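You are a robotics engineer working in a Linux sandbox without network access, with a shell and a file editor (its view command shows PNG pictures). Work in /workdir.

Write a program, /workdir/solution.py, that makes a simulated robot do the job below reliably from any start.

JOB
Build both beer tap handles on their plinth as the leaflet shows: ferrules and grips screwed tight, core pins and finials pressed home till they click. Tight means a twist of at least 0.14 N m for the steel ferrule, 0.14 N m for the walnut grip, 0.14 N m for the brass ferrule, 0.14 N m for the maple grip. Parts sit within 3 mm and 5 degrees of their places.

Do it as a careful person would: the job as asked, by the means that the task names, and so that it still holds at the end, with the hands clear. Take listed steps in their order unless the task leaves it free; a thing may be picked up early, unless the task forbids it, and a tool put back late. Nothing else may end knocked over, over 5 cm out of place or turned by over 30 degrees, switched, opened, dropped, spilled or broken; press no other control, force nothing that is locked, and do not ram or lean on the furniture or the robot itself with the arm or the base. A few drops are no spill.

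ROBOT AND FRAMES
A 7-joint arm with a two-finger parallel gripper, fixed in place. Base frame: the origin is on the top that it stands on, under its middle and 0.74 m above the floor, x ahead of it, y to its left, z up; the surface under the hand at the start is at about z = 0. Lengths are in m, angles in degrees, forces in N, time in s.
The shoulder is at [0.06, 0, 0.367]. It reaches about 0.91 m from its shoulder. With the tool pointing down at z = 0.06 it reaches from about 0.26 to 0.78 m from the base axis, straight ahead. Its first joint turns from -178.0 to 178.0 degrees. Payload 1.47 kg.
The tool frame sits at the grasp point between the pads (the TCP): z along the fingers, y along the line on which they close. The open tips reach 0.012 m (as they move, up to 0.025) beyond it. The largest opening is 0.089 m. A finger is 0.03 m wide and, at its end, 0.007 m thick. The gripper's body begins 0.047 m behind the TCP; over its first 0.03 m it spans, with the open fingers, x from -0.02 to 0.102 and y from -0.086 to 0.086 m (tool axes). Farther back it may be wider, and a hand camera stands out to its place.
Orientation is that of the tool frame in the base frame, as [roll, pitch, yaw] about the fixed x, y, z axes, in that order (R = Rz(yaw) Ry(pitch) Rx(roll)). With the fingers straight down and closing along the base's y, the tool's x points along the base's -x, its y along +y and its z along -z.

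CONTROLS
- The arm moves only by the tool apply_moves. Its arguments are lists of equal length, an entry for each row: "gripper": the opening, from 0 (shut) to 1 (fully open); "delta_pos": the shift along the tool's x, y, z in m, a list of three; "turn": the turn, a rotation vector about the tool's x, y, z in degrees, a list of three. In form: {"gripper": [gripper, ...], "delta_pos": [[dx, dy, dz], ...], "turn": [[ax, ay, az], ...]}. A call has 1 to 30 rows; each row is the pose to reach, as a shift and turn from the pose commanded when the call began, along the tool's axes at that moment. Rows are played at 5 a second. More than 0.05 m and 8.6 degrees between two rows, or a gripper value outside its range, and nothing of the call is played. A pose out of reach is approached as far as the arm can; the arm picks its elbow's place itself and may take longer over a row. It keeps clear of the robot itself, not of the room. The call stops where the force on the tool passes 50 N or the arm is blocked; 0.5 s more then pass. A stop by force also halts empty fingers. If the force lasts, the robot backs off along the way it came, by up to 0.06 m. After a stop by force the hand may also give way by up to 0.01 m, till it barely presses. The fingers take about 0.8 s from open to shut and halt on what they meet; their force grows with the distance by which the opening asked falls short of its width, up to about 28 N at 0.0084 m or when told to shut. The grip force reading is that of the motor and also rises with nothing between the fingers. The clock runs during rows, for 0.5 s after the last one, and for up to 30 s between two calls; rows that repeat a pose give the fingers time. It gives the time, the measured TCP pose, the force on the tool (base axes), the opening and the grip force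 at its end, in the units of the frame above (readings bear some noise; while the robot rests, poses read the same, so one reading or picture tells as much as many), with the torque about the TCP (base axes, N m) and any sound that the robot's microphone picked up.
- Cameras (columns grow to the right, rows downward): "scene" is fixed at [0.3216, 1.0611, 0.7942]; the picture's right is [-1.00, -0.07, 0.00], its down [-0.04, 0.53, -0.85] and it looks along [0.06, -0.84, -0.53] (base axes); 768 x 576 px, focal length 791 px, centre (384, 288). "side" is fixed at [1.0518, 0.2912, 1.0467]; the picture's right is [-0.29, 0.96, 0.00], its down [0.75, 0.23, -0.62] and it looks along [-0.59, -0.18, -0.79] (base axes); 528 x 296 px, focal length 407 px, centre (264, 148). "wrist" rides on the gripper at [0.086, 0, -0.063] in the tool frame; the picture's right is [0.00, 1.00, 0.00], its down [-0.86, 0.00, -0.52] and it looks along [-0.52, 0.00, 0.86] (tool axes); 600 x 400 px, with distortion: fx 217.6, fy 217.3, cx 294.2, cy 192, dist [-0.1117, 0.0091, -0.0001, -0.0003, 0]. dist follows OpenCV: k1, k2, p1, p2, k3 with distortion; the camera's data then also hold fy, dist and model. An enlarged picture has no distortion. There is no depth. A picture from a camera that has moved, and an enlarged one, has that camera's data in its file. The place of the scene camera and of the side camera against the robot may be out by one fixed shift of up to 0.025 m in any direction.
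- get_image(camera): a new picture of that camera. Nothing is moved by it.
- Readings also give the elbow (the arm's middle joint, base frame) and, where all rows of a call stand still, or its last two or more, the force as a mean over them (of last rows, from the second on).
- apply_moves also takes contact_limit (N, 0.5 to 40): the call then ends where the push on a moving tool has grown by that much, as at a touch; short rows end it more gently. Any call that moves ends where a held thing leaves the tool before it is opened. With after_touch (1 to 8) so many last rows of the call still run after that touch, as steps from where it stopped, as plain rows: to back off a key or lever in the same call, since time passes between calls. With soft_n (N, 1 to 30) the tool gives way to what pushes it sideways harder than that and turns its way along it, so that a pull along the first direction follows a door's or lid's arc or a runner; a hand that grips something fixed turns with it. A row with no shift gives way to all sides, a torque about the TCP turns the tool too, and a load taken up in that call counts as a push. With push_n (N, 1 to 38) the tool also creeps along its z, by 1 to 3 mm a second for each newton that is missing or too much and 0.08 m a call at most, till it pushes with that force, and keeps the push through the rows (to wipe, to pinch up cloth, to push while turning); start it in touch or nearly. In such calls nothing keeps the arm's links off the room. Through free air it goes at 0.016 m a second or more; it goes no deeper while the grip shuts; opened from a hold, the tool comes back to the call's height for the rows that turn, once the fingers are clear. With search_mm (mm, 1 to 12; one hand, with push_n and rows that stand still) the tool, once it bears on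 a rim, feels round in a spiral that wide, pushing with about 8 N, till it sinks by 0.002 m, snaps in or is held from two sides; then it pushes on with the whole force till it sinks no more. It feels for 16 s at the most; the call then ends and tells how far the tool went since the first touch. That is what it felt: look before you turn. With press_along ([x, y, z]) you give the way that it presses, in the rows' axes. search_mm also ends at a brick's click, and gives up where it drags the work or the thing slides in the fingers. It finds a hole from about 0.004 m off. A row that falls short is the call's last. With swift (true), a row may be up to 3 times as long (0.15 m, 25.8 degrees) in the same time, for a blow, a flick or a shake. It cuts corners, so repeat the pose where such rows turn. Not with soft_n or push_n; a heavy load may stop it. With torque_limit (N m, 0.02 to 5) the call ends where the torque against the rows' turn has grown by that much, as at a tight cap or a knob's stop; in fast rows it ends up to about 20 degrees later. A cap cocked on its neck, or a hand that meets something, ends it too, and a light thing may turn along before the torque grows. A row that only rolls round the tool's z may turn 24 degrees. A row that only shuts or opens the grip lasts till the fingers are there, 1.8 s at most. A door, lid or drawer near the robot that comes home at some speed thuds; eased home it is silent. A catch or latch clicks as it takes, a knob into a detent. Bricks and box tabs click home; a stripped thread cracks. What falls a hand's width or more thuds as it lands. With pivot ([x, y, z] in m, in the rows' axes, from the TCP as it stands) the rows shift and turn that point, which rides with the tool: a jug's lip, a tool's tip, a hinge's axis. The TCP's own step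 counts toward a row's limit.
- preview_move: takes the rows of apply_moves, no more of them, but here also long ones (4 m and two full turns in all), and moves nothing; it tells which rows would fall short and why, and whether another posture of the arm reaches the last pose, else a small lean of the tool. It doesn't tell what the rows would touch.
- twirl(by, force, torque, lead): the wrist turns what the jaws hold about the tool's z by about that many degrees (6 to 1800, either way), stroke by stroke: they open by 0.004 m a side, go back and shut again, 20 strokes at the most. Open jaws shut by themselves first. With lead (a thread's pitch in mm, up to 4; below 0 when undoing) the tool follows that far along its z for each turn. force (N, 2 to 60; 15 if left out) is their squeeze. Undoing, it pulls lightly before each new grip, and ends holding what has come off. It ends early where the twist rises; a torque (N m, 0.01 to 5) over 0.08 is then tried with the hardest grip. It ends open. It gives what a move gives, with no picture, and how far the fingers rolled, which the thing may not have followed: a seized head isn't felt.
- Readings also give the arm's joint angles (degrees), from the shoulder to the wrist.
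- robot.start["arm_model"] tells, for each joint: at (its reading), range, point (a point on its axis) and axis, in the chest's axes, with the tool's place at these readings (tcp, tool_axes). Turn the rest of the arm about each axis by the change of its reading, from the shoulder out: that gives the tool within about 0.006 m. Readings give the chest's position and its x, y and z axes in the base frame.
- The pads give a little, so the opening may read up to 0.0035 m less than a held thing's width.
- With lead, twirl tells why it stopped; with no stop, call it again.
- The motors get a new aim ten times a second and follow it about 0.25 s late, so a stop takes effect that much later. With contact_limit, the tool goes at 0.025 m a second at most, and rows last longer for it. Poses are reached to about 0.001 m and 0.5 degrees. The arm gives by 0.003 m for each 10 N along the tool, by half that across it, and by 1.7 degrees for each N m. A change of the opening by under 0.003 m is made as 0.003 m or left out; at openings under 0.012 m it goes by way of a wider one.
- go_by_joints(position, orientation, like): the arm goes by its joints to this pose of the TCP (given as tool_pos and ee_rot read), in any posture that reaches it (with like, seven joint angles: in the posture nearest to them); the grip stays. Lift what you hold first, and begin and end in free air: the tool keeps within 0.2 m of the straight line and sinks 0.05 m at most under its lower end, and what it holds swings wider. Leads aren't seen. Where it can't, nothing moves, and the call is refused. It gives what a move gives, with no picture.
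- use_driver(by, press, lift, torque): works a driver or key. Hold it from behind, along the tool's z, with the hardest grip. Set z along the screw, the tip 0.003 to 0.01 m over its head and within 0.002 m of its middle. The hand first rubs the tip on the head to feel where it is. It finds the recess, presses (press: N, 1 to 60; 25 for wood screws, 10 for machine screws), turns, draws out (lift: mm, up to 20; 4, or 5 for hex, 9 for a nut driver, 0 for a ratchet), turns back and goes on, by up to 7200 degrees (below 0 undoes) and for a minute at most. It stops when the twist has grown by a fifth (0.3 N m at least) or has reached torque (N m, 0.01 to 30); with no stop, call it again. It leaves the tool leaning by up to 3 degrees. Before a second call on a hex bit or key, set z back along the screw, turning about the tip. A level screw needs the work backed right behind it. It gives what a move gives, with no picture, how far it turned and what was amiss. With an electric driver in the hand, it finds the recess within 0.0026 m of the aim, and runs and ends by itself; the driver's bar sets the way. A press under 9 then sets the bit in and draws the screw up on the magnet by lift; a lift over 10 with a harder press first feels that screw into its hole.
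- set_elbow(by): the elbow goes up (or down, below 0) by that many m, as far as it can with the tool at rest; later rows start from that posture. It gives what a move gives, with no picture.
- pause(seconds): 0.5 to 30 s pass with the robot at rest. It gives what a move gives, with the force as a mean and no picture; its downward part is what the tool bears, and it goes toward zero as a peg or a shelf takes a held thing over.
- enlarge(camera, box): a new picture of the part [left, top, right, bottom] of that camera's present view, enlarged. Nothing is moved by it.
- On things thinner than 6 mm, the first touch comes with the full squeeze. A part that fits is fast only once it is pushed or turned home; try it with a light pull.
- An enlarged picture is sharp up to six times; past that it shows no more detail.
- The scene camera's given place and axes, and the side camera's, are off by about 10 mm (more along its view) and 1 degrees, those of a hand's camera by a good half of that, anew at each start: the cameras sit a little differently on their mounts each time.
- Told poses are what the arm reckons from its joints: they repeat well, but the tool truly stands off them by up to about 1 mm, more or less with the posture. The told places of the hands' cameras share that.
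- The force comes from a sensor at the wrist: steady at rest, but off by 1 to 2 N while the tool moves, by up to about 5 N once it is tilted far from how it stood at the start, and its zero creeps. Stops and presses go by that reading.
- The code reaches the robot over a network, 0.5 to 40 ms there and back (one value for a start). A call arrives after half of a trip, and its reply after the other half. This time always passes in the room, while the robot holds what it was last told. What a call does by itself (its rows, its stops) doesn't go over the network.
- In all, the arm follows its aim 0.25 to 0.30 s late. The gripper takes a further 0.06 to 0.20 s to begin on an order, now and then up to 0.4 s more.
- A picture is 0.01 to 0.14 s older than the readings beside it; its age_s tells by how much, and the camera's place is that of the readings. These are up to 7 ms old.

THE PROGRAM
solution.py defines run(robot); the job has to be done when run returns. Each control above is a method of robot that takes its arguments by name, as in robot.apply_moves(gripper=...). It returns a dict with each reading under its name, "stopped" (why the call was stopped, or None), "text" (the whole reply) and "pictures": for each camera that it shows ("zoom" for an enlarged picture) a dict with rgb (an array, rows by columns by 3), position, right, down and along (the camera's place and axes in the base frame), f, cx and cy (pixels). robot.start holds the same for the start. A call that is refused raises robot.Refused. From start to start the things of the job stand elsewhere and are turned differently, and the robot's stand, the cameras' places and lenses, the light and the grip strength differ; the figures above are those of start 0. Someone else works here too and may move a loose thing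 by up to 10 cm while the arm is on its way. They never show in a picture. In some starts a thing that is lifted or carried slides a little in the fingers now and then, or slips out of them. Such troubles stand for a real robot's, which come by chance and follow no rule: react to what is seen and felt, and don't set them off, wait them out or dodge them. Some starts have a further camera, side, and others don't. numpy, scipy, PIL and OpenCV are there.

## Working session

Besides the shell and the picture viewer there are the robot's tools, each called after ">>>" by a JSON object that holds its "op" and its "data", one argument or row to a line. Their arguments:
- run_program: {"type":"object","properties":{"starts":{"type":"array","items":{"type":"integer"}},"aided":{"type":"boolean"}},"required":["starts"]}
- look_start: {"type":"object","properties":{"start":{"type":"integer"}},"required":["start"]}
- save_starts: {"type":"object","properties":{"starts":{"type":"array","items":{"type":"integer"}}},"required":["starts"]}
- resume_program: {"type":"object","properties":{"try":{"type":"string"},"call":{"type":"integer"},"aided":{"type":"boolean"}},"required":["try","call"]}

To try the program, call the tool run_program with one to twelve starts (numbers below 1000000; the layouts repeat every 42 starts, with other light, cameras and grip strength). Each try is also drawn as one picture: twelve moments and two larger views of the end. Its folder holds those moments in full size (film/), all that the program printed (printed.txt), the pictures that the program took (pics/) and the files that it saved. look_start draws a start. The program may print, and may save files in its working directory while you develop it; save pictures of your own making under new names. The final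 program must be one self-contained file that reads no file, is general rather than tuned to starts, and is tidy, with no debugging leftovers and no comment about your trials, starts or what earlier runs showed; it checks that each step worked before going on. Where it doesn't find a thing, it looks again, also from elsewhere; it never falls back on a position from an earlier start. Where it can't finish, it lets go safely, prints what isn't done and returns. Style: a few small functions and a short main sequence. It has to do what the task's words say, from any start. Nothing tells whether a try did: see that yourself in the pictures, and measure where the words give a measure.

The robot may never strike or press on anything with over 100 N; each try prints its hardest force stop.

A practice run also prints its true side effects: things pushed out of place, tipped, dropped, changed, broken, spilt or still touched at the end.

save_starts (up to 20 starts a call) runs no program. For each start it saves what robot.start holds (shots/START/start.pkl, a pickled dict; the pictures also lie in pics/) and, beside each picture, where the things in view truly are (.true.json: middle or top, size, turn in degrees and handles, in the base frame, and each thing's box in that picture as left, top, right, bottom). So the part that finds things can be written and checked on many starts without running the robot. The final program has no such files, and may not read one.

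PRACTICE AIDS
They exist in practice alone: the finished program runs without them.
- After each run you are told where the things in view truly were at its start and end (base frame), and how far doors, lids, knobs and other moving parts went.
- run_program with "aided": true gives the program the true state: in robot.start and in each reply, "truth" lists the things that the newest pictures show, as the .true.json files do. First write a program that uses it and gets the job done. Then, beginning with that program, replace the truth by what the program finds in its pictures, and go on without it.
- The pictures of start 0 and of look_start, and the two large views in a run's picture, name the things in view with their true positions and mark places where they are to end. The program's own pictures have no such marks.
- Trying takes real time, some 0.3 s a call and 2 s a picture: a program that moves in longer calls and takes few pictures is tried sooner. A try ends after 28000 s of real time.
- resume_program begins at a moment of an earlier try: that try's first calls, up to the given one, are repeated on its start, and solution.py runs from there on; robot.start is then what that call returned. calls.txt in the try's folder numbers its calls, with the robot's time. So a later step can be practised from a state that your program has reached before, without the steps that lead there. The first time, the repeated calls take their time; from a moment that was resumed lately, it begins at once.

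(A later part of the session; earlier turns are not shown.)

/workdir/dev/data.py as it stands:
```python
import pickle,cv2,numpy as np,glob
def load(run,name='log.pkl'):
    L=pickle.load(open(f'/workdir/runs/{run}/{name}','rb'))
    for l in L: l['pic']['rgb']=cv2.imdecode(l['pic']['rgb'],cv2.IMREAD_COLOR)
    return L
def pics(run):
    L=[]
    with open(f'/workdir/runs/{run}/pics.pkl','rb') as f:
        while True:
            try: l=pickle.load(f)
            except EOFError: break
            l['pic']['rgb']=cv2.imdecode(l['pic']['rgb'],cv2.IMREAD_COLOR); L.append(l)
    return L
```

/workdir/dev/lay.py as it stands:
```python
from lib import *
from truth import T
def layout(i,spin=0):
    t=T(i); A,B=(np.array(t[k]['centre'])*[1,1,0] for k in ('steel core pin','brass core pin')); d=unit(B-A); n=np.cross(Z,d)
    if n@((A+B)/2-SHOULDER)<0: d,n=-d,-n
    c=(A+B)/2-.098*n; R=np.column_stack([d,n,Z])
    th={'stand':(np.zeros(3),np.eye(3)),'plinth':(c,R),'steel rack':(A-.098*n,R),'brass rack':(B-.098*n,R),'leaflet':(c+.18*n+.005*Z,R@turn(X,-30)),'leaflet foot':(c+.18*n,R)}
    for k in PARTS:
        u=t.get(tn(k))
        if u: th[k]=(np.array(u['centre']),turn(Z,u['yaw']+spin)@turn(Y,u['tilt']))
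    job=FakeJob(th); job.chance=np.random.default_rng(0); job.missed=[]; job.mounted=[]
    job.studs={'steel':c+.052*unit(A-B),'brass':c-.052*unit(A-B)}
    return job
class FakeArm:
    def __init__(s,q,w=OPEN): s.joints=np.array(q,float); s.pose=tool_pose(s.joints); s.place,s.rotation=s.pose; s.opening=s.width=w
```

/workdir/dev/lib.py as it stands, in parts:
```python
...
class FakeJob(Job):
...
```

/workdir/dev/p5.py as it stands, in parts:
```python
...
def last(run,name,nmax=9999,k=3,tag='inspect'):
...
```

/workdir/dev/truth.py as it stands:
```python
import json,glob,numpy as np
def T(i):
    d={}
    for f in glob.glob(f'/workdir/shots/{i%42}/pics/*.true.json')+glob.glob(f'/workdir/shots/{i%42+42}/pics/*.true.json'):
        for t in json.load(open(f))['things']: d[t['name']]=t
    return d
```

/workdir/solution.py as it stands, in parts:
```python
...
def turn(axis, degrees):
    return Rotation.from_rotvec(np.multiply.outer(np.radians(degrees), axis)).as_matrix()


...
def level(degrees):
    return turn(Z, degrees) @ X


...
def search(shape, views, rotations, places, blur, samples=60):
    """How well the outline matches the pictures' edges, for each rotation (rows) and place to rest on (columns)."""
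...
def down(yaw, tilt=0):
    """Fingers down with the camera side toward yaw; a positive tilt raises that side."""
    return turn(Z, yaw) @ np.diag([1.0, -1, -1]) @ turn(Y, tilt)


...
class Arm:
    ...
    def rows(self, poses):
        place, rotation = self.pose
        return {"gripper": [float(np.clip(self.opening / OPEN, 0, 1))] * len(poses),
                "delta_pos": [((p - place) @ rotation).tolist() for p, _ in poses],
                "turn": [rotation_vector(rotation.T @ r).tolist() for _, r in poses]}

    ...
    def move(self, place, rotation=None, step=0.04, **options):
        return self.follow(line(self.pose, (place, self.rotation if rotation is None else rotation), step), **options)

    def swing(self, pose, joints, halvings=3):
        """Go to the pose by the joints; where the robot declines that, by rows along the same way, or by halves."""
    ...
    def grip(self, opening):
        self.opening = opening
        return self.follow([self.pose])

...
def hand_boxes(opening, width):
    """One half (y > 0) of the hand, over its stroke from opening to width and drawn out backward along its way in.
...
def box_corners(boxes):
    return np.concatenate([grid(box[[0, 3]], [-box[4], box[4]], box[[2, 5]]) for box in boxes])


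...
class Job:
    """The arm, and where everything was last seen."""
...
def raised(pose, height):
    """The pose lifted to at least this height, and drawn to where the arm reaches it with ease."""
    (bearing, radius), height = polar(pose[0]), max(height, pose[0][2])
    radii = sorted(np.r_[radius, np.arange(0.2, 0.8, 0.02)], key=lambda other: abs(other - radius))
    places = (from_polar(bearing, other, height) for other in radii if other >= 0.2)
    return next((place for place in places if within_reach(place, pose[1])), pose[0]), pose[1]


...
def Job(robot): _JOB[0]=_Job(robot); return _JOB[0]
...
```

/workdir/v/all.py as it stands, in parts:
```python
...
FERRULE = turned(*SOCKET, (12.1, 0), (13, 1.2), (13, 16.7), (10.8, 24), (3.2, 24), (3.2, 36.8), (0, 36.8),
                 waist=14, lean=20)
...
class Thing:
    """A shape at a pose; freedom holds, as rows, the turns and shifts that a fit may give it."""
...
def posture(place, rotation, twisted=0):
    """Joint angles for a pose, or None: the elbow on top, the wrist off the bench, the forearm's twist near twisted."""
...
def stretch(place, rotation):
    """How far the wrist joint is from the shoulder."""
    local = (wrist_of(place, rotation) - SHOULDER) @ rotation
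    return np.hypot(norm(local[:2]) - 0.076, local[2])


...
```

```bash
cd /workdir && cut -c1-250 runs/039_start90/events.txt | tail -32; cut -c1-250 runs/039_start89/events.txt | tail -50; python3 - <<'E'
import json,glob
f=glob.glob('/workdir/shots/6/**/*scene*.true.json',recursive=True)[0]
for t in json.load(open(f)): print(t if isinstance(t,str) else {k:t[k] for k in t if k in('name','centre','size','top')})
E
```

```text
254 inspect steel ferrule: steel ferrule at [130.7 201.4  13.2] tilt 89 sc 0.45 m 0.42 err [ 0.7 -0.6  0.2] tt 90
256 TROUBLE in enter no way to get the hand there
257 TROUBLE in enter no way to get the hand there
257 TROUBLE in drag no way to get the hand there
257 TROUBLE in take no way to get the hand there
265 NOT seen on handle
271 inspect steel ferrule: steel ferrule at [130.7 201.2  13.2] tilt 89 sc 0.46 m 0.43 err [ 0.7 -0.8  0.2] tt 90
273 TROUBLE in enter no way to get the hand there
274 TROUBLE in enter no way to get the hand there
274 TROUBLE in drag no way to get the hand there
274 TROUBLE in take no way to get the hand there
282 NOT seen on handle
288 inspect steel ferrule: steel ferrule at [130.8 201.4  13.4] tilt 89 sc 0.47 m 0.44 err [ 0.8 -0.6  0.4] tt 90
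290 TROUBLE in enter no way to get the hand there
291 TROUBLE in enter no way to get the hand there
291 TROUBLE in drag no way to get the hand there
291 TROUBLE in take no way to get the hand there
299 NOT seen on handle
305 inspect steel ferrule: steel ferrule at [130.8 201.1  13. ] tilt 89 sc 0.47 m 0.44 err [ 0.8 -0.9 -0. ] tt 90
307 TROUBLE in enter no way to get the hand there
308 TROUBLE in enter no way to get the hand there
308 TROUBLE in drag no way to get the hand there
308 TROUBLE in take no way to get the hand there
316 NOT seen on handle
322 inspect steel ferrule: steel ferrule at [130.7 201.2  13. ] tilt 89 sc 0.46 m 0.44 err [ 0.7 -0.8  0. ] tt 90
324 TROUBLE in enter no way to get the hand there
325 TROUBLE in enter no way to get the hand there
325 TROUBLE in drag no way to get the hand there
325 TROUBLE in take no way to get the hand there
333 NOT seen on handle
333 TROUBLE in mount the steel ferrule could not be fitted
334 END mem 356 cpu 262 t 583.3
252 inspect brass ferrule: brass ferrule at [ 138.3 -106.7   11.5] tilt 89 sc 0.67 m 0.65 err [-0.7  0.3 -1.5] tt 90
252 TROUBLE in enter no way to get the hand there
253 TROUBLE in enter no way to get the hand there
253 TROUBLE in drag no way to get the hand there
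253 TROUBLE in take no way to get the hand there
261 NOT seen on handle
267 inspect brass ferrule: brass ferrule at [ 138.3 -106.7   11.6] tilt 89 sc 0.67 m 0.67 err [-0.7  0.3 -1.4] tt 90
267 TROUBLE in enter no way to get the hand there
268 TROUBLE in enter no way to get the hand there
268 TROUBLE in drag no way to get the hand there
268 TROUBLE in take no way to get the hand there
276 NOT seen on handle
282 inspect brass ferrule: brass ferrule at [ 138.2 -106.7   11.5] tilt 89 sc 0.68 m 0.68 err [-0.8  0.3 -1.5] tt 90
282 TROUBLE in enter no way to get the hand there
283 TROUBLE in enter no way to get the hand there
283 TROUBLE in drag no way to get the hand there
283 TROUBLE in take no way to get the hand there
291 NOT seen on handle
297 inspect brass ferrule: brass ferrule at [ 138.4 -106.7   11.6] tilt 89 sc 0.67 m 0.67 err [-0.6  0.3 -1.4] tt 90
297 TROUBLE in enter no way to get the hand there
298 TROUBLE in enter no way to get the hand there
298 TROUBLE in drag no way to get the hand there
298 TROUBLE in take no way to get the hand there
306 NOT seen on handle
312 inspect brass ferrule: brass ferrule at [ 138.1 -106.8   11.3] tilt 89 sc 0.67 m 0.67 err [-0.9  0.2 -1.7] tt 90
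312 TROUBLE in enter no way to get the hand there
313 TROUBLE in enter no way to get the hand there
313 TROUBLE in drag no way to get the hand there
313 TROUBLE in take no way to get the hand there
321 NOT seen on handle
327 inspect brass ferrule: brass ferrule at [ 138.7 -106.6   12.2] tilt 89 sc 0.67 m 0.66 err [-0.3  0.4 -0.8] tt 90
327 TROUBLE in enter no way to get the hand there
328 TROUBLE in enter no way to get the hand there
328 TROUBLE in drag no way to get the hand there
328 TROUBLE in take no way to get the hand there
336 NOT seen on handle
342 inspect brass ferrule: brass ferrule at [ 138.2 -106.7   11.5] tilt 89 sc 0.68 m 0.67 err [-0.8  0.3 -1.5] tt 90
342 TROUBLE in enter no way to get the hand there
343 TROUBLE in enter no way to get the hand there
343 TROUBLE in drag no way to get the hand there
343 TROUBLE in take no way to get the hand there
351 NOT seen on handle
357 inspect brass ferrule: brass ferrule at [ 138.1 -106.6   11.4] tilt 89 sc 0.68 m 0.67 err [-0.9  0.4 -1.6] tt 90
357 TROUBLE in enter no way to get the hand there
358 TROUBLE in enter no way to get the hand there
358 TROUBLE in drag no way to get the hand there
358 TROUBLE in take no way to get the hand there
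366 NOT seen on handle
366 TROUBLE in mount the brass ferrule could not be fitted
367 END mem 322 cpu 338 t 816.8
time_s
things
```

View /workdir/runs/039_start90/film.png

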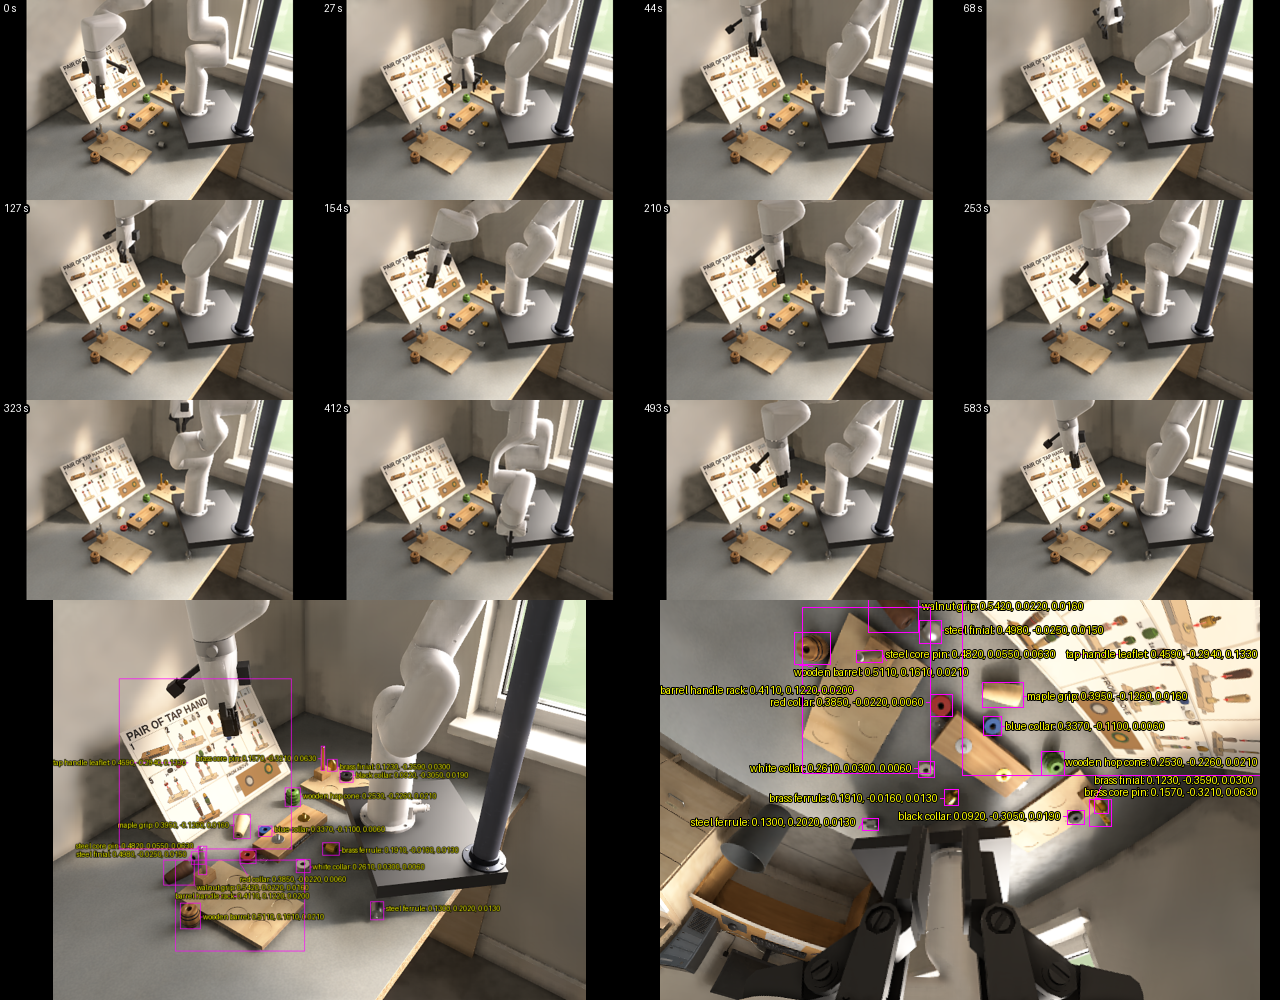

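```bash
cd /workdir && awk '($1+0>=250 && $1+0<=258)' runs/039_start90/log.txt | cut -c1-330; cat > v/d3.py <<'E'
import sys; sys.path.insert(0,'dev')
from lay import *
L=pics('039_start90'); l=[l for l in L if l['n']<=265][-1]
job=FakeJob(l['things']); job.missed=[]
for l in L:
    if 'steel ferrule' in l['things']: last=l
print(last['n'],last['things']['steel ferrule'])
th=Thing('steel ferrule',FERRULE,*last['things']['steel ferrule']); job.things['steel ferrule']=th
for f in (grasps,drags):
  t=time.time(); R=list(f(job,th)); print(len(R),time.time()-t)
  for r in R[:12]:
    p,Rm=r.poses[1]; print(round(r.cost,1),p,'z',np.round(Rm[:,2],2),'x',np.round(Rm[:,0],2),np.round(posture(p,Rm)),round(stretch(p,Rm),3))
E
python3 v/d3.py
```

```text
250 enlarge take/inspect
251 take/inspect/look go_by_joints  [18, -40, 0, 151, 0, 74, 0] t 423.1 [0.301, 0.0781, 0.3247] [179.9, 5.0, 18.1] F [-0.3, 0.0, 0.1] Tz -0.02 q [18, -40, 0, 151, 0, 74, 0] w 0.016 | 
252 enlarge take/inspect
253 take/inspect/look go_by_joints  [48, -39, 0, 150, 0, 74, 0] t 424.6 [0.2307, 0.1915, 0.3243] [179.9, 5.0, 48.5] F [-0.4, 0.2, 0.1] Tz -0.01 q [47, -39, 1, 150, 0, 74, -1] w 0.016 | 
254 enlarge take/inspect
255 take go_by_joints  [72, -2, 0, 148, 0, 64, -2] t 430.2 [0.1393, 0.2314, 0.1694] [179.9, 29.7, 73.5] F [-0.3, 0.1, 0.5] Tz 0.03 q [68, -2, 4, 148, -1, 64, -1] w 0.016 | 
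256 take PREVIEW row 2, 3, 4, 5 (row 2: the arm would meet the robot's body; short by 0.018 m and 0.0 degrees; no clear posture reaches the last pose from here)
257 take/drag mv1   t 441.1 [0.1398, 0.2317, 0.1699] [179.9, 29.5, 73.4] F [-0.3, 0.1, 0.6] Tz 0.03 q [68, -2, 4, 148, -1, 64, -1] w 0.0 | 
258 let_go mv1   t 448.0 [0.1398, 0.2316, 0.1698] [179.9, 29.5, 73.4] F [-0.3, 0.1, 0.6] Tz 0.03 q [68, -2, 4, 148, -1, 64, -1] w 0.016 | 
333 (array([0.1307, 0.2012, 0.013 ]), array([[-0.0033,  0.9602,  0.2793],
       [-0.0124, -0.2793,  0.9601],
       [ 0.9999, -0.0003,  0.0128]]))
14 11.991216659545898
4.5 [0.1335 0.2106 0.0301] z [-0.14 -0.47 -0.87] x [ 0.24  0.84 -0.49] [ 71.  23.   0. 151.  -2.  35.   0.] 0.29
4.7 [0.1346 0.2143 0.0305] z [-0.17 -0.57 -0.8 ] x [ 0.22  0.77 -0.6 ] [ 72.  28.   0. 143.  -2.  46.   0.] 0.327
4.7 [0.1335 0.2106 0.0301] z [-0.14 -0.47 -0.87] x [ 0.24  0.84 -0.49] [ 71.  23.   0. 151.  -2.  35.   0.] 0.29
4.9 [0.1346 0.2143 0.0305] z [-0.17 -0.57 -0.8 ] x [ 0.22  0.77 -0.6 ] [ 72.  28.   0. 143.  -2.  46.   0.] 0.327
5.0 [0.1348 0.2153 0.0307] z [-0.14 -0.47 -0.87] x [ 0.24  0.84 -0.49] [ 71.  24.   0. 150.  -2.  36.   0.] 0.294
5.2 [0.1348 0.2153 0.0307] z [-0.14 -0.47 -0.87] x [ 0.24  0.84 -0.49] [ 71.  24.   0. 150.  -2.  36.   0.] 0.294
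5.8 [0.1339 0.212  0.0327] z [-0.14 -0.47 -0.87] x [ 0.24  0.84 -0.49] [ 71.  23.   0. 150.  -2.  36.   0.] 0.29
6.0 [0.1339 0.212  0.0327] z [-0.14 -0.47 -0.87] x [ 0.24  0.84 -0.49] [ 71.  23.   0. 150.  -2.  36.   0.] 0.29
9.7 [0.1349 0.2155 0.0321] z [-0.17 -0.57 -0.8 ] x [ 0.22  0.77 -0.6 ] [ 72.  28.   0. 143.  -2.  46.   0.] 0.328
9.9 [0.1349 0.2155 0.0321] z [-0.17 -0.57 -0.8 ] x [ 0.22  0.77 -0.6 ] [ 72.  28.   0. 143.  -2.  46.   0.] 0.328
10.1 [0.1351 0.2163 0.0325] z [-0.14 -0.47 -0.87] x [ 0.24  0.84 -0.49] [ 71.  23.   0. 150.  -2.  36.   0.] 0.295
10.4 [0.1351 0.2163 0.0325] z [-0.14 -0.47 -0.87] x [ 0.24  0.84 -0.49] [ 71.  23.   0. 150.  -2.  36.   0.] 0.295
0 3.7228200435638428
```

```bash
cd /workdir && cp -r src src_old9 && cat dev/ed.py && cat > v/probe_body.py <<'E'

import pickle,re
def run(robot):
    job=Job(robot); arm=job.arm; out=[]
    arm.move(*raised(arm.pose,.4))
    for name,edge,way in (('front',np.array([.14,0.,0]),0),('corner',np.array([.14,.205,0]),55),('right',np.array([.05,-.128,0]),-90),('front2',np.array([.14,-.1,0]),-20)):
      for w in (0,.042):
        for roll in (0,45,-45,90,-90,135,-135,160):
          for lean in (20,35,50,62):
            R=turn(turn(Z,way)@Y,lean)@down(way+roll)
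            if R[2,0]<-.65: continue
            low=-(box_corners(hand_boxes(w,w)[:2])@R.T)[:,2].min()
            z=max(low+.003,.003-(box_corners(hand_boxes(w,w))@R.T)[:,2].min())
            start=edge+.11*level(way)+z*Z
            arm.opening=w
            top=(start+.1*Z,R)
            q=posture(start,R)
            if q is None: print(name,w,roll,lean,'no posture'); continue
            try:
                arm.move(arm.place*[1,1,0]+.33*Z)
                top=(edge+.16*level(way)+.3*Z,R); qq=posture(*top,q[4])
                if qq is None or not arm.swing(top,qq): print(name,w,roll,lean,'no swing'); continue
                if abs(arm.width-w)>.004: arm.grip(w)
            except Trouble as e: print(name,w,roll,lean,e); continue
            poses=[(edge+.14*level(way)+.15*Z,R),(start,R)]+[(start-d*level(way),R) for d in .04+np.arange(28)*.004]
            t=robot.preview_move(**arm.rows(poses)).get('would fall short')
            i=int(re.search(r'row (\d+)',t).group(1))-1 if t else None
            out.append((name,w,roll,lean,poses[i][0] if t else None,R,t,q,i))
            print(name,w,roll,lean,'z',round(z,3),'limit',t and round(float((poses[i][0]-edge)@level(way)),3),t and t[t.index('('):][:150])
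    pickle.dump(out,open('probe.pkl','wb'))
E
cat src/[a-k]_*.py v/probe_body.py > solution.py; python3 -c "
import sys; sys.path.insert(0,'dev')
from lib import *
print(turn(Y,30)@down(0))"; for i in 2 7 9 21 28; do python3 -c "
import sys; sys.path.insert(0,'dev')
from lay import *
j=layout($i); print($i,j.things['plinth'].place,j.things['leaflet'].place)"; done
```

```text
def sub(f,a,b):
    f='/workdir/src/'+f+'.py'; s=open(f).read(); assert s.count(a)==1,(f,a,s.count(a)); open(f,'w').write(s.replace(a,b))
def fn(f,name,new):
    "replace a top-level function"
    import re
    f='/workdir/src/'+f+'.py'; s=open(f).read()
    m=re.search(r'^(@[^\n]*\n)?def '+name+r'\(.*?(?=\n\n\n\S|\n\Z)',s,re.S|re.M); assert m,(f,name)
    open(f,'w').write(s[:m.start()]+new.strip('\n')+s[m.end():] if new.strip() else s[:m.start()]+s[m.end()+3:])
[[ 0.866  0.    -0.5  ]
 [ 0.    -1.     0.   ]
 [-0.5    0.    -0.866]]
2 [0.3065 0.3007 0.    ] [0.4847 0.2755 0.005 ]
7 [0.2626 0.1597 0.    ] [0.4396 0.1924 0.005 ]
9 [ 0.3756 -0.0568  0.    ] [ 0.5049 -0.1821  0.005 ]
21 [ 0.3086 -0.3314  0.    ] [ 0.4884 -0.338   0.005 ]
28 [ 0.1628 -0.1927  0.    ] [ 0.2605 -0.3439  0.005 ]
```

>>> {"op": "run_program", "data": {
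  "starts": [21],
  "aided": true
}}

```text
start 21: the program ran to its end; ended at 632 s after 721 calls; force stops 0; side effects: none; picture: runs/040_start21/film.png
truly, at the start (base frame, m): red collar middle [0.309, 0.053, 0.006], turned 169.0 degrees; white collar middle [0.127, -0.392, 0.006], turned 98.0 degrees; wooden barrel middle [0.161, -0.099, 0.02], turned -91.0 degrees; black collar middle [0.222, -0.416, 0.006], turned 159.0 degrees; blue collar middle [0.423, -0.497, 0.015], turned -100.0 degrees; wooden hop cone middle [0.239, -0.289, 0.021], turned 173.0 degrees; steel ferrule middle [0.404, 0.014, 0.013], turned -178.0 degrees; walnut grip middle [0.374, -0.246, 0.016], turned -141.0 degrees; steel core pin middle [0.415, -0.103, 0.063], turned 88.0 degrees; steel finial middle [0.311, -0.111, 0.029], turned -105.0 degrees; brass ferrule middle [0.386, -0.422, 0.013], turned -48.0 degrees; maple grip middle [0.432, -0.339, 0.016], turned 44.0 degrees; brass core pin middle [0.398, -0.567, 0.063], turned 92.0 degrees; brass finial middle [0.446, -0.623, 0.016], turned -103.0 degrees; barrel handle rack middle [0.317, -0.1, 0.02], turned -92.0 degrees; tap handle leaflet middle [0.576, -0.32, 0.133], turned -90.0 degrees
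truly, at the end (base frame, m): red collar middle [0.309, 0.053, 0.006], turned 169.0 degrees; white collar middle [0.127, -0.392, 0.006], turned 98.0 degrees; wooden barrel middle [0.161, -0.099, 0.02], turned -91.0 degrees; black collar middle [0.222, -0.416, 0.006], turned 159.0 degrees; blue collar middle [0.423, -0.497, 0.015], turned -100.0 degrees; wooden hop cone middle [0.239, -0.289, 0.021], turned 173.0 degrees; steel ferrule middle [0.404, 0.014, 0.013], turned -178.0 degrees; walnut grip middle [0.374, -0.246, 0.016], turned -141.0 degrees; steel core pin middle [0.415, -0.103, 0.063], turned 88.0 degrees; steel finial middle [0.311, -0.111, 0.029], turned -105.0 degrees; brass ferrule middle [0.386, -0.422, 0.013], turned -48.0 degrees; maple grip middle [0.432, -0.339, 0.016], turned 44.0 degrees; brass core pin middle [0.398, -0.567, 0.063], turned 92.0 degrees; brass finial middle [0.446, -0.623, 0.016], turned -103.0 degrees; barrel handle rack middle [0.317, -0.1, 0.02], turned -92.0 degrees; tap handle leaflet middle [0.576, -0.32, 0.133], turned -90.0 degrees
the arm would meet the robot's body; short by 0.004 m and 0.0 degrees; no clear posture reaches the last pose from here)
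front2 0.042 -90 50 z 0.04 limit 0.018 (row 16: the arm would meet the robot's body; short by 0.005 m and 0.0 degrees; no clear posture reaches the last pose from here)
front2 0.042 -90 62 z 0.042 limit 0.026 (row 14: the arm would meet the robot's body; short by 0.003 m and 0.0 degrees; no clear posture reaches the last pose from here)
front2 0.042 135 20 z 0.036 limit 0.03 (row 13: the arm would meet the robot's body; short by 0.006 m and 0.0 degrees; no clear posture reaches the last pose from here)
front2 0.042 135 35 z 0.04 limit 0.018 (row 16: the arm would meet the robot's body; short by 0.004 m and 0.0 degrees; no clear posture reaches the last pose from here)
front2 0.042 135 50 z 0.041 limit 0.014 (row 17: the arm would meet the robot's body; short by 0.007 m and 0.0 degrees; no clear posture reaches the last pose from here)
front2 0.042 135 62 z 0.041 limit 0.014 (row 17: the arm would meet the robot's body; short by 0.003 m and 0.0 degrees; no clear posture reaches the last pose from here)
front2 0.042 -135 20 z 0.036 limit 0.018 (row 16: the arm would meet the robot's body; short by 0.007 m and 0.0 degrees; no clear posture reaches the last pose from here)
front2 0.042 -135 35 z 0.04 limit 0.006 (row 19: the arm would meet the robot's body; short by 0.006 m and 0.0 degrees; no clear posture reaches the last pose from here)
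front2 0.042 -135 50 z 0.041 limit 0.006 (row 19: the arm would meet the robot's body; short by 0.006 m and 0.0 degrees; no clear posture reaches the last pose from here)
front2 0.042 -135 62 z 0.041 limit 0.006 (row 19: the arm would meet the robot's body; short by 0.004 m and 0.0 degrees; no clear posture reaches the last pose from here)
front2 0.042 160 20 z 0.033 limit 0.022 (row 15: the arm would meet the robot's body; short by 0.007 m and 0.0 degrees; no clear posture reaches the last pose from here)
front2 0.042 160 35 z 0.036 limit 0.01 (row 18: the arm would meet the robot's body; short by 0.005 m and 0.0 degrees; no clear posture reaches the last pose from here)
front2 0.042 160 50 z 0.036 limit 0.006 (row 19: the arm would meet the robot's body; short by 0.004 m and 0.0 degrees; no clear posture reaches the last pose from here)
front2 0.042 160 62 z 0.035 limit -0.01 (row 23: the arm would meet the robot's body; short by 0.006 m and 0.0 degrees; no clear posture reaches the last pose from here)
```

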